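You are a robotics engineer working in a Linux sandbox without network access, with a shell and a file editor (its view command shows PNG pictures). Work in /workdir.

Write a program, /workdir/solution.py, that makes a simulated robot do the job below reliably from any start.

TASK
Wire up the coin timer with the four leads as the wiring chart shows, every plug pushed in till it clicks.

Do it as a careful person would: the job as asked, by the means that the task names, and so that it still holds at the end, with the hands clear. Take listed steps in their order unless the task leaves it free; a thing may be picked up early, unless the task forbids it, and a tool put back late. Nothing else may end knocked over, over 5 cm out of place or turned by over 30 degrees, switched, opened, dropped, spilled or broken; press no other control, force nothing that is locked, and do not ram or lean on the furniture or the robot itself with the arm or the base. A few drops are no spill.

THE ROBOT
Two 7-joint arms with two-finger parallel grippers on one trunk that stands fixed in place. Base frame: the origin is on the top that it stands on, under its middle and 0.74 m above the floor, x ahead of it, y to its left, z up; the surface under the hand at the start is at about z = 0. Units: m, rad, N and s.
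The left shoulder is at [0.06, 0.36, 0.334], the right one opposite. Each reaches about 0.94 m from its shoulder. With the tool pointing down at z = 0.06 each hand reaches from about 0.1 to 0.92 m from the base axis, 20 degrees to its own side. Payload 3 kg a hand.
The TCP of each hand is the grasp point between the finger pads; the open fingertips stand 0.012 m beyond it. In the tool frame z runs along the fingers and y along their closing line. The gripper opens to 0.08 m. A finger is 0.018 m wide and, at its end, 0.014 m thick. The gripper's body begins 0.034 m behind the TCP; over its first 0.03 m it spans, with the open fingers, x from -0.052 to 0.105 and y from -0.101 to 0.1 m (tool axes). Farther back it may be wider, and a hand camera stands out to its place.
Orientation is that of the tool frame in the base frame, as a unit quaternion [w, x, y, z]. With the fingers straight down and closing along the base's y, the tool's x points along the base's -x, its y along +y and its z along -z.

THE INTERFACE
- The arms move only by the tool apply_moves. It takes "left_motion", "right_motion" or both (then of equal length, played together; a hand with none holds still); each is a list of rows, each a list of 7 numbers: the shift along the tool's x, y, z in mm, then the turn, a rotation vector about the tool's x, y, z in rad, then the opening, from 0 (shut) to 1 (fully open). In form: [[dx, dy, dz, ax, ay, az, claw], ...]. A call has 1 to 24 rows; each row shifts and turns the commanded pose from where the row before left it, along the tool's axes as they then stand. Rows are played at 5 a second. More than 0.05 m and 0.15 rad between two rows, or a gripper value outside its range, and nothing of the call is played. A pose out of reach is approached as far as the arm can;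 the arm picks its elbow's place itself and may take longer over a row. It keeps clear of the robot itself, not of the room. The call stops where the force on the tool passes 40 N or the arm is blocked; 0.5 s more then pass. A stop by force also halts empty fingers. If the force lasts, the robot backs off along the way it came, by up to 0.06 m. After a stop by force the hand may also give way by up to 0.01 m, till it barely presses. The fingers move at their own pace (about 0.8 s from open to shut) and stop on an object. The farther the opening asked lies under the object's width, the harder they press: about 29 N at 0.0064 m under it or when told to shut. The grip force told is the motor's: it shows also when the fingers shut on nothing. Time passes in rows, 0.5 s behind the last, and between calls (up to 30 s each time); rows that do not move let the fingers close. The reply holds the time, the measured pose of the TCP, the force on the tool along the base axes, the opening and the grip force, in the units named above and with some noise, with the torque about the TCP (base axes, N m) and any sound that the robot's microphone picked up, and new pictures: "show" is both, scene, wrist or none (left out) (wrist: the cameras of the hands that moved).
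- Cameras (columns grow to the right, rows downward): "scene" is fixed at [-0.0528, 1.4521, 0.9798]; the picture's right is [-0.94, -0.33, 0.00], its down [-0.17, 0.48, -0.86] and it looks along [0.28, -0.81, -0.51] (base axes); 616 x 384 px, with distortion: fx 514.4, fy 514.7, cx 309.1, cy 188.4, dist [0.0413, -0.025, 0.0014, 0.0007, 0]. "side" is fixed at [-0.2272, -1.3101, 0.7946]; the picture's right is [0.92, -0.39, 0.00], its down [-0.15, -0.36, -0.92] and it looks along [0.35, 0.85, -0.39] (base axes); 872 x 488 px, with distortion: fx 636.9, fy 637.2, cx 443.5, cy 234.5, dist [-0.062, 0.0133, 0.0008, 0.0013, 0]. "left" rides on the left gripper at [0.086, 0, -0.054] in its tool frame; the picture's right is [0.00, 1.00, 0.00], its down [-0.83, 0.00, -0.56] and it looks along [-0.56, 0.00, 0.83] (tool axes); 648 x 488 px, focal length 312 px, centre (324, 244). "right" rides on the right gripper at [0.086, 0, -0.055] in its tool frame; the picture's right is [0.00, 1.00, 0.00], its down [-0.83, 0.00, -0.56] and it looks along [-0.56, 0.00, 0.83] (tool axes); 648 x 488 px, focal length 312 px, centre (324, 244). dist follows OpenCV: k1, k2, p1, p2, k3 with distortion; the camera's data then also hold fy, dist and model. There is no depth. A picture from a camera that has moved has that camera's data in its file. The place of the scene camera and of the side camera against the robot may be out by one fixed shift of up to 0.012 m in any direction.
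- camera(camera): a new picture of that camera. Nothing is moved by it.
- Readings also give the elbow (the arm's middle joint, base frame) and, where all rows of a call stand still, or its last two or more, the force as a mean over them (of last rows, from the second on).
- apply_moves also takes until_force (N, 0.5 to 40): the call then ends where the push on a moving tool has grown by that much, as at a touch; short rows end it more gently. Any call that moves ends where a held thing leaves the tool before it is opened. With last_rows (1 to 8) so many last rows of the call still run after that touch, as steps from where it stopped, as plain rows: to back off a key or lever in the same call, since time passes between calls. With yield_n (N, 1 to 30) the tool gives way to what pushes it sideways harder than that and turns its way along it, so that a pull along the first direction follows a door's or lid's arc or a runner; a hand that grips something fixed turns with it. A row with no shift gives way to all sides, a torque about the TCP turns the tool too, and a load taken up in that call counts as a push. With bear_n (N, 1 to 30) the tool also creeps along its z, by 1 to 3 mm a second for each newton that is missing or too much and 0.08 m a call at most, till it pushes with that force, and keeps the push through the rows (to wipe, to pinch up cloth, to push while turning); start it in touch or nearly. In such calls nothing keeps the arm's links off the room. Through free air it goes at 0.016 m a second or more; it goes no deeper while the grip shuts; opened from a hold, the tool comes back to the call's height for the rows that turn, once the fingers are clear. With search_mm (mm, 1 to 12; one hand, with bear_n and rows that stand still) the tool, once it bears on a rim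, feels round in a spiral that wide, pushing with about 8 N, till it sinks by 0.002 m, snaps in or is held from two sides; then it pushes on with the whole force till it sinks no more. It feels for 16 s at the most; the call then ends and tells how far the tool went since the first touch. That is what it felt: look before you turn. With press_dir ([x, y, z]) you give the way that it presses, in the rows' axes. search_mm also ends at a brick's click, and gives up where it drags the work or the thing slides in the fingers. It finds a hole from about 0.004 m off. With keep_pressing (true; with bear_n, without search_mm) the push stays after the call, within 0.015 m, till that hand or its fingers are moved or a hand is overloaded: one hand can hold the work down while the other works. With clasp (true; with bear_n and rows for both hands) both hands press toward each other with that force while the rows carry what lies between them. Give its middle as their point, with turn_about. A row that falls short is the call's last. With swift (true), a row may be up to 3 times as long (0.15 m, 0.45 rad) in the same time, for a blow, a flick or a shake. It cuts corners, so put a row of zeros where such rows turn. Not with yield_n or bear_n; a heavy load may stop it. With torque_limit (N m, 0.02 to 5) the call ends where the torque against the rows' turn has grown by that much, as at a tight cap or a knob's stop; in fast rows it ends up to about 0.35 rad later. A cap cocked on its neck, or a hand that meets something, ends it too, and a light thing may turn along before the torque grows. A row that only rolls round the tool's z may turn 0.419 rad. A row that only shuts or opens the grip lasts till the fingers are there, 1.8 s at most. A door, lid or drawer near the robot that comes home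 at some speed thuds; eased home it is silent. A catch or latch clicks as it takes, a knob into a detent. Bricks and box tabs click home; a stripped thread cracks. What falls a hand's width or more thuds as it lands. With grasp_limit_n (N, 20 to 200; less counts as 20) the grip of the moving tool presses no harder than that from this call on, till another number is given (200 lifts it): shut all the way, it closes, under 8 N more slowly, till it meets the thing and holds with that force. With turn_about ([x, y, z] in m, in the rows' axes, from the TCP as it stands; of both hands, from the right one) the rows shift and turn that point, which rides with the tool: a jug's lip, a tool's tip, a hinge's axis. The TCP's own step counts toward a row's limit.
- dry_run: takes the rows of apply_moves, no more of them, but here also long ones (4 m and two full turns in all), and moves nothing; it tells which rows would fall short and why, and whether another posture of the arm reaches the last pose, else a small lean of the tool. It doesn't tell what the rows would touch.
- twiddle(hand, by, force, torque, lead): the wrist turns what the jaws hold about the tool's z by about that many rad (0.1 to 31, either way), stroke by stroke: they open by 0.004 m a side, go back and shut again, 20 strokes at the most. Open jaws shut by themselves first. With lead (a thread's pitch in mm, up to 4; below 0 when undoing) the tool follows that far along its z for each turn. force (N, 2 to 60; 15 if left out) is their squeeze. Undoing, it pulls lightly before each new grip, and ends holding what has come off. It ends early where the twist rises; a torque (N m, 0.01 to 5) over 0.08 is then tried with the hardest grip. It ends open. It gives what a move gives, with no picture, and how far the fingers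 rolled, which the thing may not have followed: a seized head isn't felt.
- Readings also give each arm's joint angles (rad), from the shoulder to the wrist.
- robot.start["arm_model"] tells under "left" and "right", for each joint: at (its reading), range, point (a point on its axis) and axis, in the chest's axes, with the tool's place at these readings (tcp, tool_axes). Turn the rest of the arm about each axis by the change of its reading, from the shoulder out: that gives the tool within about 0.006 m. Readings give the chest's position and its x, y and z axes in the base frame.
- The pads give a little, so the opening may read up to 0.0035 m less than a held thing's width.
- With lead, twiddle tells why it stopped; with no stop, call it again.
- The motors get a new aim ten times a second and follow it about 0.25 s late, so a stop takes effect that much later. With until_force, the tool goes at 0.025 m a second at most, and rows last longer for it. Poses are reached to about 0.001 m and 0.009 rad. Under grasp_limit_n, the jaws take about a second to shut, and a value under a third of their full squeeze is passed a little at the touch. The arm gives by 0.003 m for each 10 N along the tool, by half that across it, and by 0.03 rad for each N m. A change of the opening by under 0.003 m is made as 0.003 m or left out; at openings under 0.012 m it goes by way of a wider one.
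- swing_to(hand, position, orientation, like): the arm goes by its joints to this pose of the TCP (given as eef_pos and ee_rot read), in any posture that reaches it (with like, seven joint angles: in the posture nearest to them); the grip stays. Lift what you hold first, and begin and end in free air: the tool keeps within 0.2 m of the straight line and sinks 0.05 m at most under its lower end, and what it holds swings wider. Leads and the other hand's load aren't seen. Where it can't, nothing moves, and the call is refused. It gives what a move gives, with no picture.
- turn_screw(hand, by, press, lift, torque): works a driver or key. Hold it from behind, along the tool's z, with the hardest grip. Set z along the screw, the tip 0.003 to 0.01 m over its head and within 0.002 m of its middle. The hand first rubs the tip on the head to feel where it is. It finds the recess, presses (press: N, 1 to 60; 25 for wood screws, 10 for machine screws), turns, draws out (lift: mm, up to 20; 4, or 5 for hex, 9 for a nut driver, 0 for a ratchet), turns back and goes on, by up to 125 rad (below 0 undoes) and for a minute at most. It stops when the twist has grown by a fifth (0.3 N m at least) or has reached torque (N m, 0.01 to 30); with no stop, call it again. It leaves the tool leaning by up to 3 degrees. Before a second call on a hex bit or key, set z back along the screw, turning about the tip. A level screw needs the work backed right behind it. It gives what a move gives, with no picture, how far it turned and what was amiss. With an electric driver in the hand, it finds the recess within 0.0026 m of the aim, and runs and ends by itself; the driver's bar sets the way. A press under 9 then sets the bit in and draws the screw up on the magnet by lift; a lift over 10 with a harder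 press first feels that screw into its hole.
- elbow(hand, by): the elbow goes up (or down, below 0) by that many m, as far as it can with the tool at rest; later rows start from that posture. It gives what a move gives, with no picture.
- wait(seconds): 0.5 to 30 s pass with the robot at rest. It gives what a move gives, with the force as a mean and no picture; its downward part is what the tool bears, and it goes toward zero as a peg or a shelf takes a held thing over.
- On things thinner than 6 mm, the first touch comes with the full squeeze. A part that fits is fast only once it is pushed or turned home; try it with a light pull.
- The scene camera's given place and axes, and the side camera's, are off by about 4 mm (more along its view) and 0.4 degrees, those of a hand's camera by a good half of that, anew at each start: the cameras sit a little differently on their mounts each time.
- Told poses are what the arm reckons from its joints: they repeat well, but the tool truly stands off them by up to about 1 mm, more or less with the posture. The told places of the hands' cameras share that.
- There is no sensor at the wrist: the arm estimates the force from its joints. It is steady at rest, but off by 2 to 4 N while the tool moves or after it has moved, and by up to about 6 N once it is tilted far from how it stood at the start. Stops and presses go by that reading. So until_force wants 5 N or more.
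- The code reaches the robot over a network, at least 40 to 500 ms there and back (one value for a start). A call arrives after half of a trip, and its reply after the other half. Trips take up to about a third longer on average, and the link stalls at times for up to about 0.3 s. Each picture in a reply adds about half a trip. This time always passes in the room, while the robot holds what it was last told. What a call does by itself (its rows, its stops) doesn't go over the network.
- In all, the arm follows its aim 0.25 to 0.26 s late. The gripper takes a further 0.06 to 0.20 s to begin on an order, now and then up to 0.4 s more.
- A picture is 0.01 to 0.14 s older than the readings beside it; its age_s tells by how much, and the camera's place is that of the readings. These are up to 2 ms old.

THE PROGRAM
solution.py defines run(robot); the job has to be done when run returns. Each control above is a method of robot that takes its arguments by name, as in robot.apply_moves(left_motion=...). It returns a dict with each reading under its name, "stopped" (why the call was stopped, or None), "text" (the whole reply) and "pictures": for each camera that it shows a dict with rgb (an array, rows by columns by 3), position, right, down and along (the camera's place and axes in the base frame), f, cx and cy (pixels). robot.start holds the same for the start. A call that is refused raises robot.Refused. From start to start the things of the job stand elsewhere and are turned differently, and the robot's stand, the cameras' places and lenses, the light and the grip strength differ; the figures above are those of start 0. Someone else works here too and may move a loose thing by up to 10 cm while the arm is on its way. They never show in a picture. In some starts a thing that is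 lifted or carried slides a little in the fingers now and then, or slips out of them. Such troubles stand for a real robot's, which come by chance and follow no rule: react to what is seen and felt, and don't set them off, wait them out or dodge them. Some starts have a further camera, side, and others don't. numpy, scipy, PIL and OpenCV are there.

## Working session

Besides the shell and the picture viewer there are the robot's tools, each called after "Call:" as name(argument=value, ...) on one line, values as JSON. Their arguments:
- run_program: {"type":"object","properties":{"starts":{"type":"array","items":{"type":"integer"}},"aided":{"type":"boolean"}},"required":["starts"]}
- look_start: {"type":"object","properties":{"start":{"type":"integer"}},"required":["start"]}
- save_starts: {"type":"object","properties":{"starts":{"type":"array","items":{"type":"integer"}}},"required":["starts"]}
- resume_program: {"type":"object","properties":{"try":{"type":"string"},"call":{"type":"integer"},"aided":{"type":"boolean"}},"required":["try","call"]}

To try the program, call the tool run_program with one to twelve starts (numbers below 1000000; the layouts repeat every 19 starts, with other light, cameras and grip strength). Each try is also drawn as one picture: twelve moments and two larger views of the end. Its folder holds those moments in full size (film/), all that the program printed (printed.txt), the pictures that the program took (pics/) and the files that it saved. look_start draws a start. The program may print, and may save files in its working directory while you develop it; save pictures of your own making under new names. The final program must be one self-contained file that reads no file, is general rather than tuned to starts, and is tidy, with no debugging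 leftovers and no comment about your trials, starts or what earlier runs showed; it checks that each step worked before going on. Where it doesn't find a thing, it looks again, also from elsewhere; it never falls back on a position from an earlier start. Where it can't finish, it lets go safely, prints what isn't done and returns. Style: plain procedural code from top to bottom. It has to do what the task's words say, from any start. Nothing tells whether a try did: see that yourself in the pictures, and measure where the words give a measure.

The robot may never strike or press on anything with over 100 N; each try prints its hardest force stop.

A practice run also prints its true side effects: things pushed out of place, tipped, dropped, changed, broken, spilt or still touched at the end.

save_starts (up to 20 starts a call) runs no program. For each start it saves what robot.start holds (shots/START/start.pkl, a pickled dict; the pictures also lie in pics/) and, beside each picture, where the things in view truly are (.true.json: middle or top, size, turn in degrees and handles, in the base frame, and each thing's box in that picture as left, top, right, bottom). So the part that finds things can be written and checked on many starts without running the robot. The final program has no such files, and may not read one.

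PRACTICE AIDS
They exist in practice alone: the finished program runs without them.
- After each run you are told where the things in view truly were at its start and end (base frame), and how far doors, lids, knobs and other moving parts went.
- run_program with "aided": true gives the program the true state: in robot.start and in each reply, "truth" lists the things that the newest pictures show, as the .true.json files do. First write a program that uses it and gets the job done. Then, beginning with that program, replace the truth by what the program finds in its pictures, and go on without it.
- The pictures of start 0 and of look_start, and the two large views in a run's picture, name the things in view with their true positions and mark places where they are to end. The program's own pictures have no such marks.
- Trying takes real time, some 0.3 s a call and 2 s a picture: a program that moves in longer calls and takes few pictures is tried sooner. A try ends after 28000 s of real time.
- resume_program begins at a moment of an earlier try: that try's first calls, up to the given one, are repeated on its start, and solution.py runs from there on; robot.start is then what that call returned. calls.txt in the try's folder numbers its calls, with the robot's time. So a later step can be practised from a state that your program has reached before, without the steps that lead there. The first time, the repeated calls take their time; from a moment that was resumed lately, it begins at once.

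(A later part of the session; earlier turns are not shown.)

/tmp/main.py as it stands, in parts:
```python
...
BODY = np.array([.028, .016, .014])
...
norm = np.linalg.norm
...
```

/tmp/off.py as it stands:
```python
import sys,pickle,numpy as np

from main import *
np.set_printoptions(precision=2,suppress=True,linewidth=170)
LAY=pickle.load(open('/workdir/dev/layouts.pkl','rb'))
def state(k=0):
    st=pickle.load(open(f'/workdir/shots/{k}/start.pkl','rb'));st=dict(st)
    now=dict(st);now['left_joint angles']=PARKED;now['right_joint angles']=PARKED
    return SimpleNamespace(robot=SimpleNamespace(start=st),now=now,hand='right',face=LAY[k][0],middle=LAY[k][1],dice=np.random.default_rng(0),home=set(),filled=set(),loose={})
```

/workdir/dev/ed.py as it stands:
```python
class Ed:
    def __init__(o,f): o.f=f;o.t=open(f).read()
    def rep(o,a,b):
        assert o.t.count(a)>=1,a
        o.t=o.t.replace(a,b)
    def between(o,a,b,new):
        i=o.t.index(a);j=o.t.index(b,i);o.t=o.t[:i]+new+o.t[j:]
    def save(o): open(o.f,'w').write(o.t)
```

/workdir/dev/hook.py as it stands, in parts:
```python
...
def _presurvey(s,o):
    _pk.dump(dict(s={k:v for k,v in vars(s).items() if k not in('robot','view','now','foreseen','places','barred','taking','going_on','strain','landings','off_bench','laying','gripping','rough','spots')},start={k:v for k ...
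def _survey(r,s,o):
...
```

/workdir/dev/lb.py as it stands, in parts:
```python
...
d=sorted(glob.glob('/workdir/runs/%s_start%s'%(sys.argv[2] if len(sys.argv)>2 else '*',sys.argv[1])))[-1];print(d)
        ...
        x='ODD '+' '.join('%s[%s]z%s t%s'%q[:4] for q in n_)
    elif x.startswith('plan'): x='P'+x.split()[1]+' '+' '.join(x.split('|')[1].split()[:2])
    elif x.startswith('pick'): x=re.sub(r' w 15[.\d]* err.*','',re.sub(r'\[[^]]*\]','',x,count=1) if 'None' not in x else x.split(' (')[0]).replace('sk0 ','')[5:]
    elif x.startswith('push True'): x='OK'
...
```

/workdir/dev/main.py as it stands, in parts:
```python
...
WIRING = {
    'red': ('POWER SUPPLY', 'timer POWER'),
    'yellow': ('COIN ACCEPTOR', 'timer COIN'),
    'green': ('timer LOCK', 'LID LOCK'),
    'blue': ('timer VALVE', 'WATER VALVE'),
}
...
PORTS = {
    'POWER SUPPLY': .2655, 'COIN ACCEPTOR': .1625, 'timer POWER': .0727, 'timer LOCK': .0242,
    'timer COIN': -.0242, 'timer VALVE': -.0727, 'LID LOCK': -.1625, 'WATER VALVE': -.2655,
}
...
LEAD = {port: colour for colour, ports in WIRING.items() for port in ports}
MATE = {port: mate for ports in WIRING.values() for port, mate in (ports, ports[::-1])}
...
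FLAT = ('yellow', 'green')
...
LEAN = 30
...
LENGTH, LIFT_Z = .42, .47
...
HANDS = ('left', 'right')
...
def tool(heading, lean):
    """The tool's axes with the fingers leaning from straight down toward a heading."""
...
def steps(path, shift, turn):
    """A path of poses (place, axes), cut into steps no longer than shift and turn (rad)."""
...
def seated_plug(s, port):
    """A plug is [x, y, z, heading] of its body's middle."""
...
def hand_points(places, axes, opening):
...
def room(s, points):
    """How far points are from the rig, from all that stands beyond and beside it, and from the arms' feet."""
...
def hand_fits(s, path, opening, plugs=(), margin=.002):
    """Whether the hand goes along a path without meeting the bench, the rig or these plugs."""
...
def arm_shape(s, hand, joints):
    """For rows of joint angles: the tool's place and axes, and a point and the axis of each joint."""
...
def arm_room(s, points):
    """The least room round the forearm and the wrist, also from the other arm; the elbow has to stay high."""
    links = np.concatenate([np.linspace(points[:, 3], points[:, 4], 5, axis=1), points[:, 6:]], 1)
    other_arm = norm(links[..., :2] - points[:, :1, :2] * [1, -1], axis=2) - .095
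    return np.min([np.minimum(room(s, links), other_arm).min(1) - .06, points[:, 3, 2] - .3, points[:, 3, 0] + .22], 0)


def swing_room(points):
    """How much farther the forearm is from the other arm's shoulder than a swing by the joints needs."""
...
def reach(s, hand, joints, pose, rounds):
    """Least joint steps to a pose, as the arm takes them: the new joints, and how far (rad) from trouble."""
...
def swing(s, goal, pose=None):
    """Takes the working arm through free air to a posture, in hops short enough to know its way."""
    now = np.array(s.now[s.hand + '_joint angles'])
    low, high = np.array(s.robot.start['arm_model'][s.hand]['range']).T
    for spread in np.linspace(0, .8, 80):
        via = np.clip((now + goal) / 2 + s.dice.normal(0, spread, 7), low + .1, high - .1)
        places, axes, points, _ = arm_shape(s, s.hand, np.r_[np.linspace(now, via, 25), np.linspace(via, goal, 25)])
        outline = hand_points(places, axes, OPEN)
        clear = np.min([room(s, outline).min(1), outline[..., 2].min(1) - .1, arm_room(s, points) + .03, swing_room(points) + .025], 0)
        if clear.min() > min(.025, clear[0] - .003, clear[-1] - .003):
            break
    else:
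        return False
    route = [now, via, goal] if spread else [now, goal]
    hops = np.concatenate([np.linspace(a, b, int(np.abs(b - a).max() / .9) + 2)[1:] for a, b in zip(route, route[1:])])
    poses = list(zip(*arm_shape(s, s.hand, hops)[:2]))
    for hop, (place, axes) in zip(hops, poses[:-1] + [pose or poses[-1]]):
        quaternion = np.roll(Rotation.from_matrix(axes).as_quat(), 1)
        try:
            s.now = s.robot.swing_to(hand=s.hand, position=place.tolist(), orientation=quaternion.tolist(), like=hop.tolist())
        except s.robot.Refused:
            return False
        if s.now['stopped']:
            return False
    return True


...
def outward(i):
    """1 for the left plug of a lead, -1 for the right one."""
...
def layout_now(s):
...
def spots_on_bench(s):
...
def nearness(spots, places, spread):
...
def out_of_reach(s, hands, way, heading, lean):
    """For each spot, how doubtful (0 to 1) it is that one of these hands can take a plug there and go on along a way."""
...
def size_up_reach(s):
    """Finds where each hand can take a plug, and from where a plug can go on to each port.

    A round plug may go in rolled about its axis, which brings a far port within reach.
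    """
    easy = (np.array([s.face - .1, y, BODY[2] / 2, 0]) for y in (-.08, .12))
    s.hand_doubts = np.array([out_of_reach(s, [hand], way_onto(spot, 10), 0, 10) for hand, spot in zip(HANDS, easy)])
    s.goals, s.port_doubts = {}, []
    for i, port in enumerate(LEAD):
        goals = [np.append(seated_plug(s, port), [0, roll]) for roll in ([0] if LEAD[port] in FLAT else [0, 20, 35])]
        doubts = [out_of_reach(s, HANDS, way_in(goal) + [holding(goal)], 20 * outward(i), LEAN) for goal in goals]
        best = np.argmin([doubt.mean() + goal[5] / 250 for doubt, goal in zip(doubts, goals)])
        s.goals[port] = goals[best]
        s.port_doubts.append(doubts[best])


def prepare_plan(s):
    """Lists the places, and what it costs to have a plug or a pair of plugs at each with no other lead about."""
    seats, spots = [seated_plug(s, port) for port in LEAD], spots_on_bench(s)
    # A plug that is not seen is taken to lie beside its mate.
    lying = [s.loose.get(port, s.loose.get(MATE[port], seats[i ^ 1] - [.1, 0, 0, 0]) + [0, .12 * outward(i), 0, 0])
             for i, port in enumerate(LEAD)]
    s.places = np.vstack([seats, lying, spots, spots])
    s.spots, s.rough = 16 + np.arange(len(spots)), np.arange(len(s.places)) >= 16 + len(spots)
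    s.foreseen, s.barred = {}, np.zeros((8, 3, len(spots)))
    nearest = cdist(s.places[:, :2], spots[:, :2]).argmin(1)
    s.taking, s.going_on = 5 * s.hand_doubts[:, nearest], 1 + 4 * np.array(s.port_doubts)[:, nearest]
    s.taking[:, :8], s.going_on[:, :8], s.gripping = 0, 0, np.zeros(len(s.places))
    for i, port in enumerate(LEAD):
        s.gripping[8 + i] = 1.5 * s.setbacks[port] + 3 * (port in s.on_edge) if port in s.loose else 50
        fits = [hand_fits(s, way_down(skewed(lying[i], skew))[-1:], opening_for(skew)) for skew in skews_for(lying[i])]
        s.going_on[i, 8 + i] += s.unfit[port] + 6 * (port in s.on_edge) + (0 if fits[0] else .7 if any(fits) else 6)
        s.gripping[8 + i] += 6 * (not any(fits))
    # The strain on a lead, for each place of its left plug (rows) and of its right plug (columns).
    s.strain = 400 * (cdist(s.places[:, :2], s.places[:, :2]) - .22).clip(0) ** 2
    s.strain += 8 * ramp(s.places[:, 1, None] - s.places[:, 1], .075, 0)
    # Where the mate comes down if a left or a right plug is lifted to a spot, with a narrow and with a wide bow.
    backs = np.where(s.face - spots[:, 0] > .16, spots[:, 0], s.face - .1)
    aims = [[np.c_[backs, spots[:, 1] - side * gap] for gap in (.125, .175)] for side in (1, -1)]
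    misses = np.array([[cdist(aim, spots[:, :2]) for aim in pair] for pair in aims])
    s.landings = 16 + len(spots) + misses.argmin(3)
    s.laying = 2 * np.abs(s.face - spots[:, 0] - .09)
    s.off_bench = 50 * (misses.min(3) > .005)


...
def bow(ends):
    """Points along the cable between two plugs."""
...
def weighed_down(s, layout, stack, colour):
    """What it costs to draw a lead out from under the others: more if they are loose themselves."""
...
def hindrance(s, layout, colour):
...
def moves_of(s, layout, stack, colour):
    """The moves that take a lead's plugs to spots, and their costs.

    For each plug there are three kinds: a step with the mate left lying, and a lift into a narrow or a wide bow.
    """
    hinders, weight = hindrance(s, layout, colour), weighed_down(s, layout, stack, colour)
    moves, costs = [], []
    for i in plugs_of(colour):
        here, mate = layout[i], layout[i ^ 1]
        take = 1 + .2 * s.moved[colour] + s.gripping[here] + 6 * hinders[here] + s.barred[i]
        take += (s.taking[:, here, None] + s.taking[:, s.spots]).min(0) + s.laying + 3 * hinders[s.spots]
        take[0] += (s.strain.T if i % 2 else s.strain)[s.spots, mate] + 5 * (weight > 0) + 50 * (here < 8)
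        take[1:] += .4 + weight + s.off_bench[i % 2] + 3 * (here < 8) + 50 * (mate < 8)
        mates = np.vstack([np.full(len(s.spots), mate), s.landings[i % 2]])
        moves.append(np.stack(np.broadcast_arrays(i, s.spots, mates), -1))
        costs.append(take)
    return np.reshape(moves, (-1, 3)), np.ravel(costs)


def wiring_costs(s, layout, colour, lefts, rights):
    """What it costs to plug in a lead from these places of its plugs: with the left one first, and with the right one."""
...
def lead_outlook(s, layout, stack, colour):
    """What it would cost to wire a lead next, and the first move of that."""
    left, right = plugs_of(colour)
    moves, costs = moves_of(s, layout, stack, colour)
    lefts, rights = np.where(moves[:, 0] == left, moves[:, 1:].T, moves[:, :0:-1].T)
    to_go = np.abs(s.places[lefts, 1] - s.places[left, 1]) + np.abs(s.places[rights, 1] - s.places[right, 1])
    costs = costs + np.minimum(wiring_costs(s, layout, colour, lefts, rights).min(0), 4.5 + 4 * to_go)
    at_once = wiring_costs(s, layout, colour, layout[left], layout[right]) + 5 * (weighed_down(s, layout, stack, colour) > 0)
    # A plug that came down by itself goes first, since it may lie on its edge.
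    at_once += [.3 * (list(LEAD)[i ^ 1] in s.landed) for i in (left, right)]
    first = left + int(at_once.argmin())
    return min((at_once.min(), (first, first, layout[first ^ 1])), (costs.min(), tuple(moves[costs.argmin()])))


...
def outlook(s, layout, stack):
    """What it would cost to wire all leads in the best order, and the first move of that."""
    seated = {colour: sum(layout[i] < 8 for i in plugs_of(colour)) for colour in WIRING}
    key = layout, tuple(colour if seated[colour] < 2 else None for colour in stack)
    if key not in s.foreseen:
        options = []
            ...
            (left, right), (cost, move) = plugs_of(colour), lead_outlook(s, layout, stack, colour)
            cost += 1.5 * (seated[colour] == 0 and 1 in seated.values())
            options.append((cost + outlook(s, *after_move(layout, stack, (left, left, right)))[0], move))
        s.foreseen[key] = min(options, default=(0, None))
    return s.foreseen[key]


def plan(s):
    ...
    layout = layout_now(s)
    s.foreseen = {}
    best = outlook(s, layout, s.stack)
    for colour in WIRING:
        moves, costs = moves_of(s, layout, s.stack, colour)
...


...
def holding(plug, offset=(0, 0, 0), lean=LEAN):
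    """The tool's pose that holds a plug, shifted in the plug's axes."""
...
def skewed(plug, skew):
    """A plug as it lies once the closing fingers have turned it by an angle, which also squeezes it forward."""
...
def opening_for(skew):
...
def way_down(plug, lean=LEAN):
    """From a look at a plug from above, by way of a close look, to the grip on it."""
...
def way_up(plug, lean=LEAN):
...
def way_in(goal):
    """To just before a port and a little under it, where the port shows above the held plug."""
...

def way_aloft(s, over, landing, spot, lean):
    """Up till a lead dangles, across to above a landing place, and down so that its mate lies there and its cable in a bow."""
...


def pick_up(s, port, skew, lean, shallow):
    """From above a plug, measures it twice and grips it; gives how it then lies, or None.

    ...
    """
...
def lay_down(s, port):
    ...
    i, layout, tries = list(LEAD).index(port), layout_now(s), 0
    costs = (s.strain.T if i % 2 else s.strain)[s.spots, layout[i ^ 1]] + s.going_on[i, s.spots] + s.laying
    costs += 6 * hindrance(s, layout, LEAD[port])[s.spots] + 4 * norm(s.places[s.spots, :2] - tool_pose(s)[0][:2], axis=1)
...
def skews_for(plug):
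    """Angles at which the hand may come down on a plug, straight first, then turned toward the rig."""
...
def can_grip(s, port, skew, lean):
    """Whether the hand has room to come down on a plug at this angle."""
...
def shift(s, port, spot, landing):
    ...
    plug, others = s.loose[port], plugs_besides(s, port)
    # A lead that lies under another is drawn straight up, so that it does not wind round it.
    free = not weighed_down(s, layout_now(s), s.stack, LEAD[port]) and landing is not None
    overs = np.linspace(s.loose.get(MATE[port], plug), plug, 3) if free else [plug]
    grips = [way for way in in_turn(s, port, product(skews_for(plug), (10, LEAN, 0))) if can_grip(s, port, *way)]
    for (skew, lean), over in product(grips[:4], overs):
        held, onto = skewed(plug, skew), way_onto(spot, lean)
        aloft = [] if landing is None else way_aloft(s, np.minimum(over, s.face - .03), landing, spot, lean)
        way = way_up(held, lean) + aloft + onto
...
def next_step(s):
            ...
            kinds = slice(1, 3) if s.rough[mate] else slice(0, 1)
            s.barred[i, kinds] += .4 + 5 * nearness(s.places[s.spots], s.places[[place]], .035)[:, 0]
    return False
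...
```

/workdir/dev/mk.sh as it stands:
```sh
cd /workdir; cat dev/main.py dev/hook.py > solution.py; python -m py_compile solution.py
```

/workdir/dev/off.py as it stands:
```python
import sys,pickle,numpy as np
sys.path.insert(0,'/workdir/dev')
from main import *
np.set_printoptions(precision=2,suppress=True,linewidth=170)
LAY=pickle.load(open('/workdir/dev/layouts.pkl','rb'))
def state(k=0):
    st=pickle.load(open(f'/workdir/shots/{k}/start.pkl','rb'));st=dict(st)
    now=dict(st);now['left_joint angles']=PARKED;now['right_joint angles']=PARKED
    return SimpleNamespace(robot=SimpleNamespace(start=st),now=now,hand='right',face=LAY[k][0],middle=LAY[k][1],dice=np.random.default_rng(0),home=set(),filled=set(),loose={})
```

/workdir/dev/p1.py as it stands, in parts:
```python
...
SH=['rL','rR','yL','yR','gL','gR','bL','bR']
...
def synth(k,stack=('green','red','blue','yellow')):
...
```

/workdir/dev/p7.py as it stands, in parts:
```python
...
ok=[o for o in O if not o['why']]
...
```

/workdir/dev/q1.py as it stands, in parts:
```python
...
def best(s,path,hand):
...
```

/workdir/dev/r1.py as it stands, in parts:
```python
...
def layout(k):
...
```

View /workdir/runs/021_start8/pics/000_scene.png

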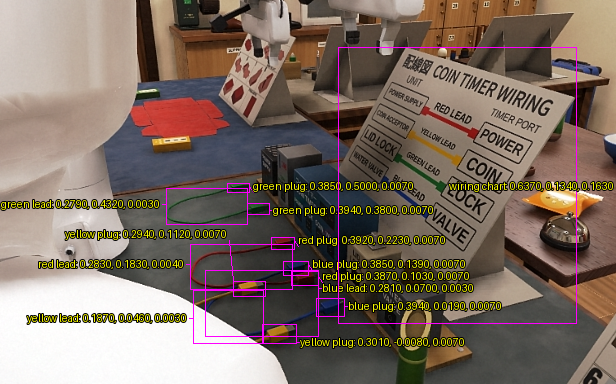

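View /workdir/runs/021_start8/pics/000_left.png

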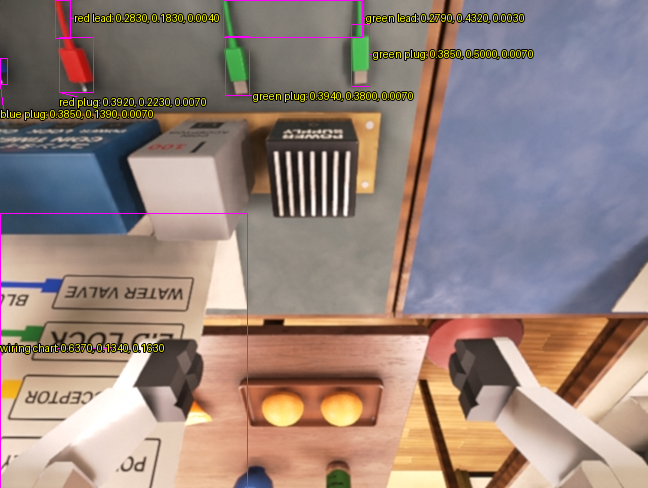

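```bash
cd /workdir/dev && cat > q7.py <<'E'
from q1 import *
for k in map(int,sys.argv[1:]):
  s=state(k)
  for hand,rolls in (('left',(-45,-38,-32,-26,-20,0,20,30)),('right',(15,20,25,30,35,40,45))):
    for roll in rolls:
        goal=np.append(seated_plug(s,'POWER SUPPLY'),[0,roll]);way=way_in(goal)+[holding(goal)]
        v,j=best(s,way,hand)
        places, axes = map(np.array, zip(*steps(way, .008, .08)));P=hand_points(places, axes, BODY[1])
        o=[]
        for back,y in ((.05,.2),(.05,.12),(.05,.05),(.1,.12),(.1,.05),(.075,-.05)):
            plug=np.array([s.face-back,s.middle+y,.007,20]);o.append('%.2f'%best(s,way_down(plug)+way_up(plug)+way,hand)[0])
        print(k,hand,roll,'%.2f'%v,j,'z%.3f room%.3f'%(P[...,2].min(),room(s,P).min()),*o,flush=True)
E
export OMP_NUM_THREADS=1; (timeout 500 python q7.py 8 > /tmp/a.txt 2>&1 & timeout 500 python q7.py 5 > /tmp/b.txt 2>&1; wait); cat /tmp/a.txt /tmp/b.txt
```

```text
8 left -45 0.22 [ 0.63 -1.4  -2.15  2.77 -1.14  0.59 -0.1 ] z-0.018 room0.004 0.10 0.09 0.09 0.10 0.07 0.09
8 left -38 0.22 [-2.06  0.62  1.3   2.85  0.99  0.27 -1.59] z-0.007 room0.004 0.12 0.07 0.10 0.03 0.07 0.10
8 left -32 0.22 [ 0.84 -1.05 -2.16  2.85 -1.27  0.23  0.04] z0.003 room0.004 0.12 0.08 0.10 0.10 0.10 0.10
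8 left -26 0.22 [ 1.05 -0.82 -2.25  2.84 -1.42 -0.02  0.25] z0.013 room0.004 0.00 0.10 0.10 0.08 0.10 0.10
8 left -20 0.22 [-1.96  0.75  0.9   2.68 -2.24 -0.06  1.15] z0.017 room0.004 0.00 0.09 0.10 0.08 0.07 0.10
8 left 0 0.22 [ 1.13 -0.59 -1.93  2.79 -2.6   0.25  1.64] z0.023 room0.004 0.12 0.09 0.10 0.09 0.08 0.09
8 left 20 0.19 [ 1.65  0.87 -1.19  2.87  2.63  0.42 -2.01] z0.017 room0.004 0.17 0.16 0.12 0.10 0.12 0.09
8 left 30 0.22 [ 1.8   1.12 -1.02  2.84  2.61  0.35 -1.72] z0.006 room0.004 0.18 0.20 0.15 0.09 0.12 0.10
8 right 15 0.00 [ 1.46  1.36 -0.48  0.73 -0.02  0.74  1.51] z0.018 room0.004 0.08 0.04 0.10 0.01 0.10 0.10
8 right 20 0.09 [ 0.83  1.47  1.02  0.84 -1.74  1.    1.95] z0.017 room0.004 0.09 0.09 0.10 0.08 0.10 0.09
8 right 25 0.09 [-1.5  -1.34  2.43  1.04  0.38  0.42  1.4 ] z0.014 room0.004 0.10 0.07 0.10 0.07 0.10 0.10
8 right 30 0.08 [ 1.7   1.36 -0.77  1.1   0.58  0.31  1.32] z0.006 room0.004 0.10 0.08 0.09 0.10 0.10 0.10
8 right 35 0.10 [-1.72 -1.18  2.76  1.17 -0.47  0.16  2.01] z-0.002 room0.004 0.10 0.10 0.10 0.10 0.10 0.10
8 right 40 0.10 [-1.48 -1.32  2.5   1.2   0.55  0.04  1.34] z-0.010 room0.004 0.09 0.09 0.10 0.09 0.10 0.10
8 right 45 0.09 [ 1.61  1.31 -0.57  1.24  0.44 -0.1   1.43] z-0.018 room0.004 0.08 0.10 0.10 0.02 0.10 0.09
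5 left -45 0.22 [-1.87  0.5   1.21  2.84  1.31  0.46 -1.77] z-0.018 room0.004 0.10 0.08 0.09 0.09 0.07 0.10
5 left -38 0.22 [-2.    1.2   1.34  2.66  1.99 -0.36 -2.69] z-0.007 room0.004 0.09 0.08 0.10 0.02 0.10 0.10
5 left -32 0.22 [ 1.28 -0.84 -2.34  2.68 -2.18 -0.16  1.14] z0.003 room0.004 0.03 0.10 0.10 0.09 0.08 0.10
5 left -26 0.22 [ 1.22 -0.84 -2.22  2.7  -2.38 -0.04  1.36] z0.013 room0.004 0.09 0.09 0.10 0.03 0.05 0.10
5 left -20 0.22 [-1.99  0.83  1.01  2.76 -2.39  0.09  1.35] z0.017 room0.004 0.09 0.10 0.10 0.10 0.09 0.10
5 left 0 0.22 [ 1.27 -0.49 -1.84  2.84 -2.65  0.3   1.94] z0.023 room0.004 0.09 0.10 0.09 0.06 0.10 0.10
5 left 20 0.22 [ 1.81  0.86 -1.14  2.84  2.63  0.29 -1.84] z0.017 room0.004 0.17 0.18 0.18 0.13 0.17 0.10
5 left 30 0.22 [ 1.84  0.99 -1.    2.77  2.62  0.16 -1.72] z0.006 room0.004 0.16 0.22 0.14 0.12 0.17 0.10
5 right 15 0.22 [-1.44 -1.21  2.42  1.24  0.32  0.51  1.32] z0.018 room0.004 0.22 0.22 0.22 0.22 0.22 0.22
5 right 20 0.22 [ 1.73  1.2  -0.72  1.32  0.4   0.38  1.3 ] z0.017 room0.004 0.22 0.22 0.22 0.22 0.22 0.22
5 right 25 0.22 [-1.42 -1.18  2.46  1.38  0.41  0.24  1.31] z0.014 room0.004 0.22 0.22 0.22 0.22 0.22 0.22
5 right 30 0.22 [ 1.5   1.05 -0.44  1.44 -0.4   0.11  1.92] z0.006 room0.004 0.22 0.22 0.22 0.22 0.22 0.22
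5 right 35 0.22 [-1.58 -1.08  2.61  1.49 -0.29 -0.03  1.92] z-0.002 room0.004 0.22 0.22 0.22 0.22 0.22 0.22
5 right 40 0.22 [ 1.66  1.17 -0.51  1.44  0.77 -0.12  1.01] z-0.010 room0.004 0.22 0.22 0.22 0.22 0.22 0.22
5 right 45 0.22 [ 1.52  1.16 -0.28  1.38  0.98 -0.28  0.67] z-0.018 room0.004 0.22 0.22 0.22 0.22 0.22 0.22
```

```bash
cd /workdir/dev && cat > q8.py <<'E'
from q1 import *
s=state(8)
for roll in (15,20,25,30):
    goal=np.append(seated_plug(s,'POWER SUPPLY'),[0,roll]);way=way_in(goal)+[holding(goal)]
    seeds=s.dice.uniform([-1.5,-1,-2,1,-2.8,-.5,-3.6],[2.8,1.5,2.5,3,2.8,2,2],(300,7))
    for pose in (way[0],way[-1]):
        j,sl=reach(s,'right',seeds,pose,30);ok=sl>-1
        if not ok.any(): print(roll,'none');continue
        b=np.argsort(-sl)[0];P=arm_shape(s,'right',j[b:b+1])[2]
        links = np.concatenate([np.linspace(P[:, 3], P[:, 4], 5, axis=1), P[:, 6:]], 1)
        print(roll,'%.2f'%sl[b],j[b],'elbow',P[0,3],'wrist',P[0,4],P[0,6],'room',room(s,links)[0]-.06,'other',norm(links[..., :2] - P[:, :1, :2] * [1, -1], axis=2).min()-.155,'swing',swing_room(P))
E
OMP_NUM_THREADS=1 python q8.py
```

```text
15 0.36 [ 1.34  1.33 -0.2   0.72 -0.37  0.76  1.62] elbow [ 0.15 -0.05  0.33] wrist [0.27 0.31 0.23] [0.32 0.42 0.16] room [0.08 0.11 0.13 0.08 0.07 0.06] other 0.06423970116625638 swing [0.04]
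15 none
20 0.46 [ 1.45  1.27 -0.4   0.93 -0.15  0.56  1.61] elbow [ 0.13 -0.04  0.36] wrist [0.27 0.3  0.22] [0.32 0.41 0.16] room [0.07 0.1  0.13 0.09 0.08 0.06] other 0.0671653746330827 swing [0.03]
20 none
25 0.47 [ 1.52  1.25 -0.5   1.05 -0.02  0.4   1.6 ] elbow [ 0.12 -0.04  0.36] wrist [0.27 0.28 0.2 ] [0.32 0.4  0.16] room [0.06 0.09 0.13 0.09 0.08 0.06] other 0.07104157427162638 swing [0.04]
25 -0.24 [ 1.25  1.55 -0.22  0.44 -0.31  0.63  1.63] elbow [ 0.18 -0.06  0.26] wrist [0.31 0.29 0.18] [0.36 0.41 0.13] room [0.06 0.12 0.13 0.1  0.07 0.02] other 0.10778793639339904 swing [0.11]
30 0.46 [ 1.57  1.26 -0.56  1.13  0.12  0.26  1.57] elbow [ 0.1  -0.04  0.37] wrist [0.27 0.27 0.19] [0.32 0.39 0.15] room [0.05 0.08 0.13 0.09 0.08 0.06] other 0.07355696487697697 swing [0.04]
30 0.07 [ 1.27  1.42 -0.22  0.72 -0.4   0.42  1.76] elbow [ 0.17 -0.06  0.3 ] wrist [0.32 0.28 0.17] [0.36 0.41 0.13] room [0.07 0.13 0.13 0.09 0.06 0.02] other 0.12082966669157721 swing [0.1]
```

```bash
cd /workdir/dev && python - <<'E'
from ed import Ed
e=Ed('main.py')
e.rep("points[:, 3, 2] - .3, points","points[:, 3, 2] - .28, points")
e.rep("""    for spread in np.linspace(0, .8, 80):
        via = np.clip((now + goal) / 2 + s.dice.normal(0, spread, 7), low + .1, high - .1)
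""","""    for spread in np.linspace(0, 1, 200):
        share = .5 + min(2 * spread, .5) * s.dice.uniform(-1, 1, 7)
        via = np.clip(now + (goal - now) * share + s.dice.normal(0, .6 * spread, 7), low + .1, high - .1)
""")
e.between("        goals = [np.append(seated_plug(s, port), [0, roll])","def prepare_plan","""        near = nearness(spots_on_bench(s), seated_plug(s, port)[None], .12)[:, 0]
        for roll in [0] if LEAD[port] in FLAT else [0, 20, 30]:
            goal = s.goals[port] = np.append(seated_plug(s, port), [0, roll])
            doubts = out_of_reach(s, HANDS, way_in(goal) + [holding(goal)], 20 * outward(i), LEAN)
            if np.average(doubts, weights=near) < .6:
                break
        s.port_doubts.append(doubts)


""")
e.save()
E
cat > q9.py <<'E'
from p1 import *
for k in map(int,sys.argv[1:]):
    s=synth(k);print('layout',k,round(s.face,3),round(s.middle,3))
    for i,port in enumerate(LEAD):
        row=[];near = nearness(spots_on_bench(s), seated_plug(s, port)[None], .12)[:, 0]
        for roll in ([0] if LEAD[port] in FLAT else [0,20,30] if i==0 else [0]):
            goal=np.append(seated_plug(s,port),[0,roll])
            D=[out_of_reach(s,[h],way_in(goal)+[holding(goal)],20*outward(i),LEAN) for h in HANDS]
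            row.append('%d:'%roll+'/'.join('%.2f'%np.average(d,weights=near) for d in D+[np.minimum(*D)]))
        print(' ',SH[i],*row,flush=True)
E
rm /tmp/reach6*; export OMP_NUM_THREADS=1; (timeout 500 python q9.py 0 5 8 > /tmp/a.txt 2>&1 & timeout 500 python q9.py 10 17 > /tmp/b.txt 2>&1; python q6.py >>/tmp/b.txt; wait); cat /tmp/a.txt /tmp/b.txt
```

```text
layout 0 0.44 0.09
  rL 0:0.43/0.24/0.24 20:0.72/0.24/0.24 30:0.70/0.24/0.24
  rR 0:0.50/0.08/0.08
  yL 0:0.25/0.12/0.12
  yR 0:0.29/0.05/0.04
  gL 0:0.05/0.07/0.04
  gR 0:0.13/0.12/0.12
  bL 0:0.08/0.10/0.06
  bR 0:0.36/0.58/0.36
layout 5 0.44 0.14
  rL 0:0.72/1.00/0.72 20:0.71/0.43/0.43 30:0.71/0.43/0.43
  rR 0:0.67/0.15/0.14
  yL 0:0.38/0.20/0.20
  yR 0:0.34/0.06/0.05
  gL 0:0.34/0.05/0.05
  gR 0:0.17/0.14/0.13
  bL 0:0.08/0.07/0.07
  bR 0:0.40/0.80/0.40
layout 8 0.44 0.19
  rL 0:0.70/1.00/0.70 20:0.83/1.00/0.83 30:0.89/0.60/0.60
  rR 0:0.73/0.24/0.20
  yL 0:0.56/0.31/0.31
  yR 0:0.56/0.09/0.08
  gL 0:0.32/0.11/0.11
  gR 0:0.21/0.13/0.12
  bL 0:0.17/0.13/0.07
  bR 0:0.40/1.00/0.40
layout 10 0.44 0.04
  rL 0:0.38/0.17/0.17 20:0.38/0.18/0.18 30:0.32/0.18/0.18
  rR 0:0.40/0.06/0.05
  yL 0:0.28/0.08/0.08
  yR 0:0.14/0.05/0.04
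  gL 0:0.05/0.06/0.04
  gR 0:0.13/0.16/0.11
  bL 0:0.09/0.20/0.07
  bR 0:0.35/0.48/0.35
layout 17 0.39 0.04
  rL 0:1.00/0.44/0.44 20:0.72/0.44/0.44 30:1.00/0.47/0.47
  rR 0:0.47/0.19/0.15
  yL 0:0.45/0.23/0.23
  yR 0:0.21/0.18/0.13
  gL 0:0.17/0.17/0.15
  gR 0:0.22/0.55/0.22
  bL 0:0.23/0.25/0.19
  bR 0:0.38/0.62/0.38
[[-2.86 -1.73 -2.86  0.1  -2.86 -0.58 -3.65]
 [ 2.86  1.73  2.86  3.04  2.86  3.12  2.08]]
0.05 0.15 0 0
0.05 0.15 20 2
     [-0.56 -0.15  0.91  2.69  2.76 -0.29 -2.08] slack 0.16 [-0.07  0.05 -0.02  0.41] [33 49 34 49] [0.05 0.05 0.09 0.41] 2
     [ 2.73  0.13 -2.35  2.71  2.65 -0.3  -1.95] slack 0.10 [-0.1   0.05 -0.04  0.4 ] [30 49 30 49] [0.05 0.05 0.09 0.4 ] 0
0.05 0.05 0 0
0.05 0.05 20 1
     [ 1.88  0.09 -1.15  2.59  2.55 -0.41 -1.53] slack 0.15 [-0.11  0.05 -0.05  0.29] [32 49 34 49] [0.05 0.05 0.09 0.29] 3
0.06 0.1 0 0
0.06 0.1 20 1
     [ 2.49  0.15 -1.94  2.67  2.74 -0.33 -1.86] slack 0.14 [-0.1   0.05 -0.05  0.35] [31 49 31 49] [0.06 0.05 0.09 0.35] 1
0.075 0.05 0 0
0.075 0.05 20 1
     [ 2.36  0.15 -1.62  2.63  2.71 -0.39 -1.65] slack 0.11 [-0.11  0.05 -0.05  0.29] [31 49 33 49] [0.07 0.05 0.1  0.29] 3
0.1 0 0 0
0.1 0 20 2
     [ 2.07  0.1  -1.09  2.6   2.56 -0.47 -1.3 ] slack 0.12 [-0.11  0.05 -0.05  0.22] [32 48 33 49] [0.09 0.05 0.13 0.22] 3
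     [-1.07 -0.1   2.04  2.6   2.57 -0.47 -1.3 ] slack 0.12 [-0.08  0.05 -0.03  0.22] [34 49 35 49] [0.09 0.05 0.13 0.22] 3
```

```bash
cd /workdir/dev && python - <<'E'
from ed import Ed
e=Ed('main.py')
e.rep("    s.foreseen, s.barred = {}, np.zeros((8, 3, len(spots)))\n","    s.foreseen = {}\n")
e.rep("""    s.laying = 2 * np.abs(s.face - spots[:, 0] - .09)
    s.off_bench = 50 * (misses.min(3) > .005)
""","""    # For each plug, kind of move and spot, the cost of putting the plug there.
    s.putting = np.ones((8, 3, 1)) + 2 * np.abs(s.face - spots[:, 0] - .09)
    s.putting[:, 1:] += .4 + 50 * np.tile(misses.min(3) > .005, (4, 1, 1))
""")
e.between("        take = 1 + .2 * s.moved","        mates = np.vstack","""        take = .2 * s.moved[colour] + s.gripping[here] + 6 * hinders[here] + s.putting[i] + 3 * hinders[s.spots]
        take += (s.taking[:, here, None] + s.taking[:, s.spots]).min(0)
        take[0] += (s.strain.T if i % 2 else s.strain)[s.spots, mate] + 5 * (weight > 0) + 50 * (here < 8)
        take[1:] += weight + 3 * (here < 8) + 50 * (mate < 8)
""")
e.between("    to_go = np.abs(","    at_once = wiring","""    hinders, wiring = hindrance(s, layout, colour), wiring_costs(s, layout, colour, lefts, rights).min(0)
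    # The first move may also serve to bring the lead within reach for a lift.
    lifts = s.putting[left:right + 1] + 3 * hinders[s.spots] + wiring.reshape(2, 3, -1)
    lifts = (s.taking[:, None, None, s.spots] + lifts)[:, :, 1:].min((2, 3))
    again = [(s.gripping + 6 * hinders + (s.taking + lifts[:, end, None]).min(0))[places] for end, places in enumerate((lefts, rights))]
    costs = costs + np.minimum(wiring, np.min(again, 0) + .2 * (s.moved[colour] + 1) + 5 * (np.minimum(lefts, rights) < 8))
""")
e.rep("""            cost += 1.5 * (seated[colour] == 0 and 1 in seated.values())
""","""            cost += 1.5 * (seated[colour] == 0 and 1 in seated.values())
            # A rolled hand hangs low before the next port to the right, which had better be empty.
            cost += sum(s.goals[port][5] / 6 for port in WIRING[colour] for i, other in enumerate(LEAD)
                        if layout[i] < 8 and 0 < PORTS[port] - PORTS[other] < .13)
""")
e.rep("s.going_on[i, s.spots] + s.laying","s.going_on[i, s.spots] + s.putting[i, 0]")
e.rep("s.barred[i, kinds] +=","s.putting[i, kinds] +=")
e.save()
e=Ed('hook.py');e.rep("'barred',","'putting',");e.save()
E
export OMP_NUM_THREADS=1; (timeout 550 python p2.py 0 5 8 1 2 4 6 7 9 > /tmp/a.txt 2>&1 & timeout 550 python p2.py 10 17 3 11 12 13 14 15 16 18 > /tmp/b.txt 2>&1; wait); cat /tmp/a.txt /tmp/b.txt
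```

```text
0 n11 rygb bR:l bL:l rL(100,150)~(100,25):r gR(50,-150)~(100,-25):r rR:r rL:r gL:r gR:r yL(100,138)~(100,-38):r yR:r yL:r hops 54 13s
5 n9 ybgr rL:r rR:r bR(100,-150)~(100,-25):r bL:r bR:l xyR(100,-13)~(100,162) xyR(150,50)~(100,175) yR(175,-75)~(175,50):r-24 yR:r yL:r xgR(100,-138)~(100,38) xgR(50,-225)~(100,-50) xgR(100,-50)~(100,125) xgR(50,-138)~(100,38) xgR(175,-62)~(175,62) xgR(125,-188)~(100,-62) xgR(75,25)~(100,200) xgL(100,-50)~(100,-175) xgR(200,-100)~(200,25) xgL(50,13)~(100,-162) xgL(125,38)~(100,-138) xgR(50,-175)~(100,-50) STUCK hops 43 20s
8 n13 ygrb bL(250,-62)~(250,-238):r rL(75,150):r rR:r rL:r xgR(100,-138)~(100,-13) yL(75,125)~(100,-50):r yR:r+12 yL:r xgR(100,-213)~(100,-88) xgR(175,-162)~(175,-38) gL(75,-75)~(100,-200):l-12 gR:l gL:l bL(100,-50)~(100,-225):r bR:r bL:r hops 63 21s
1 n11 yrbg yL(50,-200):r bR:l bL:l gR(50,-150)~(100,-25):r rR:r rL:r gL:r gR:r yL(100,138)~(100,-38):r yR:r yL:r hops 52 18s
2 n13 gyrb gR(50,212):r bR(100,-150):r bL:r bR:l rL(100,150):r rR:r rL:r yL(100,125)~(100,0):r yR:r yL:r gR(100,-138)~(100,38):r gL:r gR:r hops 63 21s
4 n11 rbyg yL(50,-200):l+12 bL:l bR:l gL(50,-25)~(100,-150):r rR:r rL:r gR:r gL:r yL(100,138)~(100,-38):r yR:r yL:r hops 58 17s
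6 n12 bryg yL(50,-200):l bR(100,-175):l bL:r bR:r gR(100,-125)~(100,0):r rL:r rR:r gL:r gR:r yL(100,138)~(100,-38):r yR:r yL:r hops 63 23s
7 n13 rybg bL(200,-50)~(200,-225):r rL(100,150):r rR:r gR(100,-150)~(100,25):r rL:r gL:r gR:r yL(100,125)~(100,-50):r yR:r+12 yL:r bR(100,-213)~(100,-88):l bL:l bR:l hops 56 24s
9 n14 gybr rL:r xrR xrR(100,75) xrR(75,187) xrR(150,138) xrR(50,38) xrR xrR(50,138) xrR(150,62) rL(75,175)~(100,50)PULL bR(150,-200)~(100,-75):l xrR rL(100,150)~(100,25):r rR:r rL:r yL(100,138)~(100,12):r yR:r yL:r bL:r bR:l gL(100,-50)~(100,-175):r gR:r gL:r hops 78 50s
10 n11 bgry gR(50,212):r rL:r rR:r yL(50,138)~(100,13):l bL:l bR:l-12 yR:l yL:l gR(75,-138)~(100,38):r gL:r gR:r hops 60 14s
17 n14 bgyr xgR(75,212)~(100,338) rR(100,162)~(100,288):r yL(250,-188):l bR:l bL:l gR(50,-113)~(100,62):r gL:r gR:r rR(100,-25)~(100,150):r rR:r rL:r yL(50,-125):l yL(100,138)~(100,-38) !swr:r yR:r yL:r hops 82 18s
3 n11 bygr yR(225,-213)~(225,-38):l rL:r rR:r bR:r bL:r gL(100,0)~(100,-175):r gR:r gL:r-12 yR(50,-12)~(100,162):l yL:r yR:r hops 74 17s
11 n11 rbgy yL(50,-200):r bL:r bR:l gL(100,-50)~(100,-175):r rR:r rL:r gR:r gL:r yL(100,138)~(100,-38):r yR:r yL:r hops 60 19s
12 n13 gryb bL(250,-50)~(250,-175):r xgR(50,-50)~(100,125) xgR(100,-138)~(100,-13) xgR(50,-213)~(100,-88) xgR(150,-88)~(100,88) xgR(50,-138)~(100,-13) yL(50,-200):r xgR(50,-50)~(100,125) xgR(100,-138)~(100,-13) xgR(175,-88)~(175,88) xgR(150,-188)~(100,-13) xgR(50,-138)~(100,-13) rL(50,162)~(100,38):r xgR(50,-150)~(100,-25) xgR(50,-250)~(100,-75) xgR(125,-175)~(100,-50) xgR(100,-75)~(100,100) xgR(175,-100)~(175,25) xgR(50,-62)~(100,112) rR:r rL(100,150):r xgR(100,-150)~(100,-25) xgR(50,-100)~(100,25) xgR(125,-100)~(100,25) xgR(50,-238)~(100,-62) xgR(175,-50)~(175,75) xgR(150,-188)~(100,-13) xgR(50,-162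)~(100,13) rL:r xgR(100,-112)~(100,13) yL(100,125)~(100,-50):r yR:r+12 yL:r xgR(50,-213)~(100,-88) xgL(100,38)~(100,-88) xgR(125,-200)~(100,-75) xgL(100,-75)~(100,-200) xgR(100,-88)~(100,38) bL(100,25)~(100,-150):r bL:r bR:l xgL(100,-50)~(100,-175) xgR(100,-138)~(100,38) xgL(50,13)~(100,-162) xgR(50,-225)~(100,-50) xgL(125,38)~(100,-138) xgR(100,-50)~(100,125) xgL(150,-38)~(100,-162) xgR(50,-138)~(100,38) xgL(50,125)~(100,-50) xgR(175,-62)~(175,62) xgR(125,-188)~(100,-62) xgL(200,13)~(200,-112) STUCK hops 53 97s
13 n10 brgy yL(100,-138):l rR:l rL:r bR(100,-175)~(100,0):r bL:r bR:l yL(100,125)~(100,0):r yR:r yL:r xgR(100,-138)~(100,38) xgR(50,-225)~(100,-50) xgR(100,-50)~(100,125) xgR(50,-138)~(100,38) xgR(175,-62)~(175,62) xgR(125,-188)~(100,-62) xgR(75,25)~(100,200) xgL(100,-50)~(100,-175) xgR(200,-100)~(200,25) xgL(50,13)~(100,-162) xgL(125,38)~(100,-138) xgR(50,-175)~(100,-50) STUCK hops 62 21s
14 n12 rgyb bL(50,-75):r gR(50,212):r rR:r rL:r yL(100,125)~(100,0):r yR:r yL:r bL:r bR:r gR(100,-138)~(100,38):r gL:r gR:r hops 50 22s
15 n11 ygbr bL(50,-62):r rL:r rR:r+24 yL(100,125)~(100,0):r yR:r yL:r bL:r bR:r xgL(100,-50)~(100,-175) xgL(50,13)~(100,-162) xgL(125,38)~(100,-138) xgL(150,-38)~(100,-162) xgL(50,125)~(100,-50) xgL(200,13)~(200,-112) xgL(100,213)~(100,38) xgL(50,-112)~(100,-238) xgL(200,-112)~(200,-238) xgL(200,125)~(200,-50) gR(100,-138)~(100,38):r+12l0 gL:r gR:r hops 47 20s
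16 n13 gbry rL(225,50)~(225,-125):r yL(50,50)~(100,-125):l yR:l-12 yL:l bL(100,25)~(100,-150):r bL:r bR:r gR(100,-125)~(100,50):r gL:r+12 gR:r rL(75,212)~(100,88):r rR:r rL:r hops 69 20s
18 n3 yrgb bL(225,-13)~(225,-188):r rR(100,62)~(100,188):r-12 xgR(100,-138)~(100,-13) xgR(50,-200)~(100,-25) xgR(100,-50)~(100,125) xgR(150,-175)~(100,-50) xgR(175,-88)~(175,38) xgR(50,-125)~(100,0) xgR(50,-50)~(100,125) xgR(100,-188)~(100,-13) xgL(100,25)~(100,-100) xgR(150,-50)~(100,125) xgL(100,112)~(100,-62) xgL(50,-25)~(100,-150) STUCK hops 11 57s
```

```bash
cd /workdir/dev && python - <<'E'
from ed import Ed
e=Ed('main.py')
e.between("def way_aloft","def pick_up","""def way_aloft(s, plug, over, landing, spot, lean):
    \"\"\"Up till a lead dangles, across to above a landing place, and down so that its mate lies there and its cable in a bow.\"\"\"
    ahead, between = min(landing[0] + .06, s.face - .02), (landing[1] + spot[1]) / 2
    stations = [(plug[0] - .01, plug[1], .27), (min(over[0], s.face - .03), over[1], LIFT_Z), (ahead, landing[1], LIFT_Z),
                (ahead, landing[1], .4), (*landing[:2], .36), (landing[0] - .05, between, .25), (spot[0] - .03, spot[1], .13)]
    return [(np.array(station), tool(0, lean)) for station in stations]


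""")
e.between("    # A lead that lies under another is drawn","    grips = [way","""    overs = [plug]
    if landing is not None:
        # The hand rises to above the mate if it can. But a lead that lies under another would wind round it so.
        free = not weighed_down(s, layout_now(s), s.stack, LEAD[port])
        overs = [*np.linspace(s.loose.get(MATE[port], plug), plug, 3)[:2 * free]]
        overs += [plug[:3] + Y * np.clip(landing[1] - plug[1], -most, most) for most in (0, .05, .1, .15)]
""")
e.rep("way_aloft(s, np.minimum(over, s.face - .03), landing, spot, lean)","way_aloft(s, plug, over, landing, spot, lean)")
e.save()
E
cat > q10.py <<'E'
from p2 import *
s=synth(9);print({SH[i]:np.round([(s.face-v[0])*1e3,(v[1]-s.middle)*1e3,v[3]]) for i,v in enumerate(s.loose.values())})
port='timer POWER'
for sk in skews_for(s.loose[port]): print(sk,[can_grip(s,port,sk,l) for l in (30,10,0)],[SH[list(LEAD).index(p)] for p in s.loose if p!=port and not hand_fits(s,way_down(skewed(s.loose[port],sk)),opening_for(sk)-.003,[s.loose[p]])])
print(hindrance(s,layout_now(s),'red')[8:16])
E
export OMP_NUM_THREADS=1; (python q10.py > /tmp/a.txt; timeout 550 python p2.py 5 8 12 >> /tmp/a.txt 2>&1 & timeout 550 python p2.py 13 15 18 17 > /tmp/b.txt 2>&1; wait); cat /tmp/a.txt /tmp/b.txt
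```

```text
{'rL': array([ 47., 190.,   0.]), 'rR': array([49., 70., -1.]), 'yL': array([  57., -222.,   11.]), 'yR': array([  33., -339.,   11.]), 'gL': array([ 52., 223.,   0.]), 'gR': array([ 57., 103.,  -3.]), 'bL': array([103.,   0., -22.]), 'bR': array([ 148., -111.,  -22.])}
0 [True, True, False] []
12 [False, False, False] ['gR']
-12 [False, False, False] ['gR']
24 [False, False, False] ['gR']
-24 [False, False, False] ['gR']
[0.   0.02 1.   1.   1.   1.   1.   1.  ]
5 n11 ybgr rL:r rR:r bR(100,-150)~(100,-25):r bL:r bR:l xyR(100,-13)~(100,162) xyR(150,50)~(100,175) yR(175,-75)~(175,50):r-24 yR:r yL:r gR(100,-138)~(100,38):r gL:r gR:r hops 53 19s
8 n13 ygrb bL(250,-62)~(250,-238):r rL(75,150):r rR:r rL:r gR(100,-138)~(100,-13):r gL:r gR:r xyR(100,50)~(100,175) xyR(50,-13)~(100,163) yR(125,-38)~(100,138):r yL:r yR:r+12 bL(100,-50)~(100,-225):r bR:r bL:r hops 48 26s
12 n14 gryb bL(250,-50)~(250,-175):r gR(50,-50)~(100,125):r-12 gL:r gR:r rR(100,-25)~(100,150):r rR:r rL:r yL(100,-112):l yL(100,125)~(100,-50):r yR:r+12 yL:r bL(100,-50)~(100,-225):r bR:r bL:r hops 67 16s
13 n12 brgy yL(100,-138):l rR:l rL:r bR(100,-175)~(100,0):r bL:r bR:l yL(100,125)~(100,0):r yR:r yL:r gR(100,-138)~(100,38):r gL:r gR:r hops 71 14s
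15 n11 ygbr bL(50,-62):r rL:r rR:r+24 yL(100,125)~(100,0):r yR:r yL:r bL:r bR:r gL(100,-50)~(100,-175):r gR:r gL:r hops 48 16s
18 n13 yrgb bL(225,-13)~(225,-188):r rR(100,62)~(100,188):r-12 gR(100,-138)~(100,-13):r rL:r rR:r+12 gL:r+12 gR:r yL(100,125)~(100,-50):r+12 yR:r yL:r bL(100,-50)~(100,-225):r bR:r bL:r hops 54 20s
17 n14 bgyr xgR(75,212)~(100,338) rR(100,162)~(100,288):r yL(250,-188):l bR:l bL:l gR(50,-113)~(100,62):r gL:r gR:r rR(100,-25)~(100,150):r rR:r rL:r yL(50,-125):l yL(100,138)~(100,-38):r yR:r yL:r hops 87 17s
```

```bash
cd /workdir/dev && python - <<'E'
from ed import Ed
e=Ed('main.py')
e.rep("""    s.strain = 400 * (cdist(s.places[:, :2], s.places[:, :2]) - .22).clip(0) ** 2
""","""    gaps = cdist(s.places[:, :2], s.places[:, :2])
    s.strain = 2 * (gaps - .15).clip(0) + 400 * (gaps - .22).clip(0) ** 2
""")
e.save()
e=Ed('lb.py')
e.rep("x='P'+x.split()[1]+' '+' '.join(x.split('|')[1].split()[:2])","x='P'+x.split()[1]+x.split('|')[1]")
e.rep("x.split(' (')[0]","x.split(' (')[0]")
e.rep("""elif x.startswith(('BODY','CABLE')): x=x[0]+re.sub(r' w [\\d.]+','',x[x.index(' '):]).replace(' True','')""","""elif x.startswith(('STEP','LIFT')):
        if x.endswith('True'): continue
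        x=x.split()[-1].replace('None','No')
    elif x.startswith('CONNECT'): x=x.split()[-1].replace('None','No')""")
e.rep("re.findall(r'(?:open|MISSING):\\w+',x))","re.findall(r'(?:open|MISSING):\\w+',x)+re.findall(r'stack (\\w+)',x))")
e.save()
E
sh mk.sh
```

```text
(no output)
```

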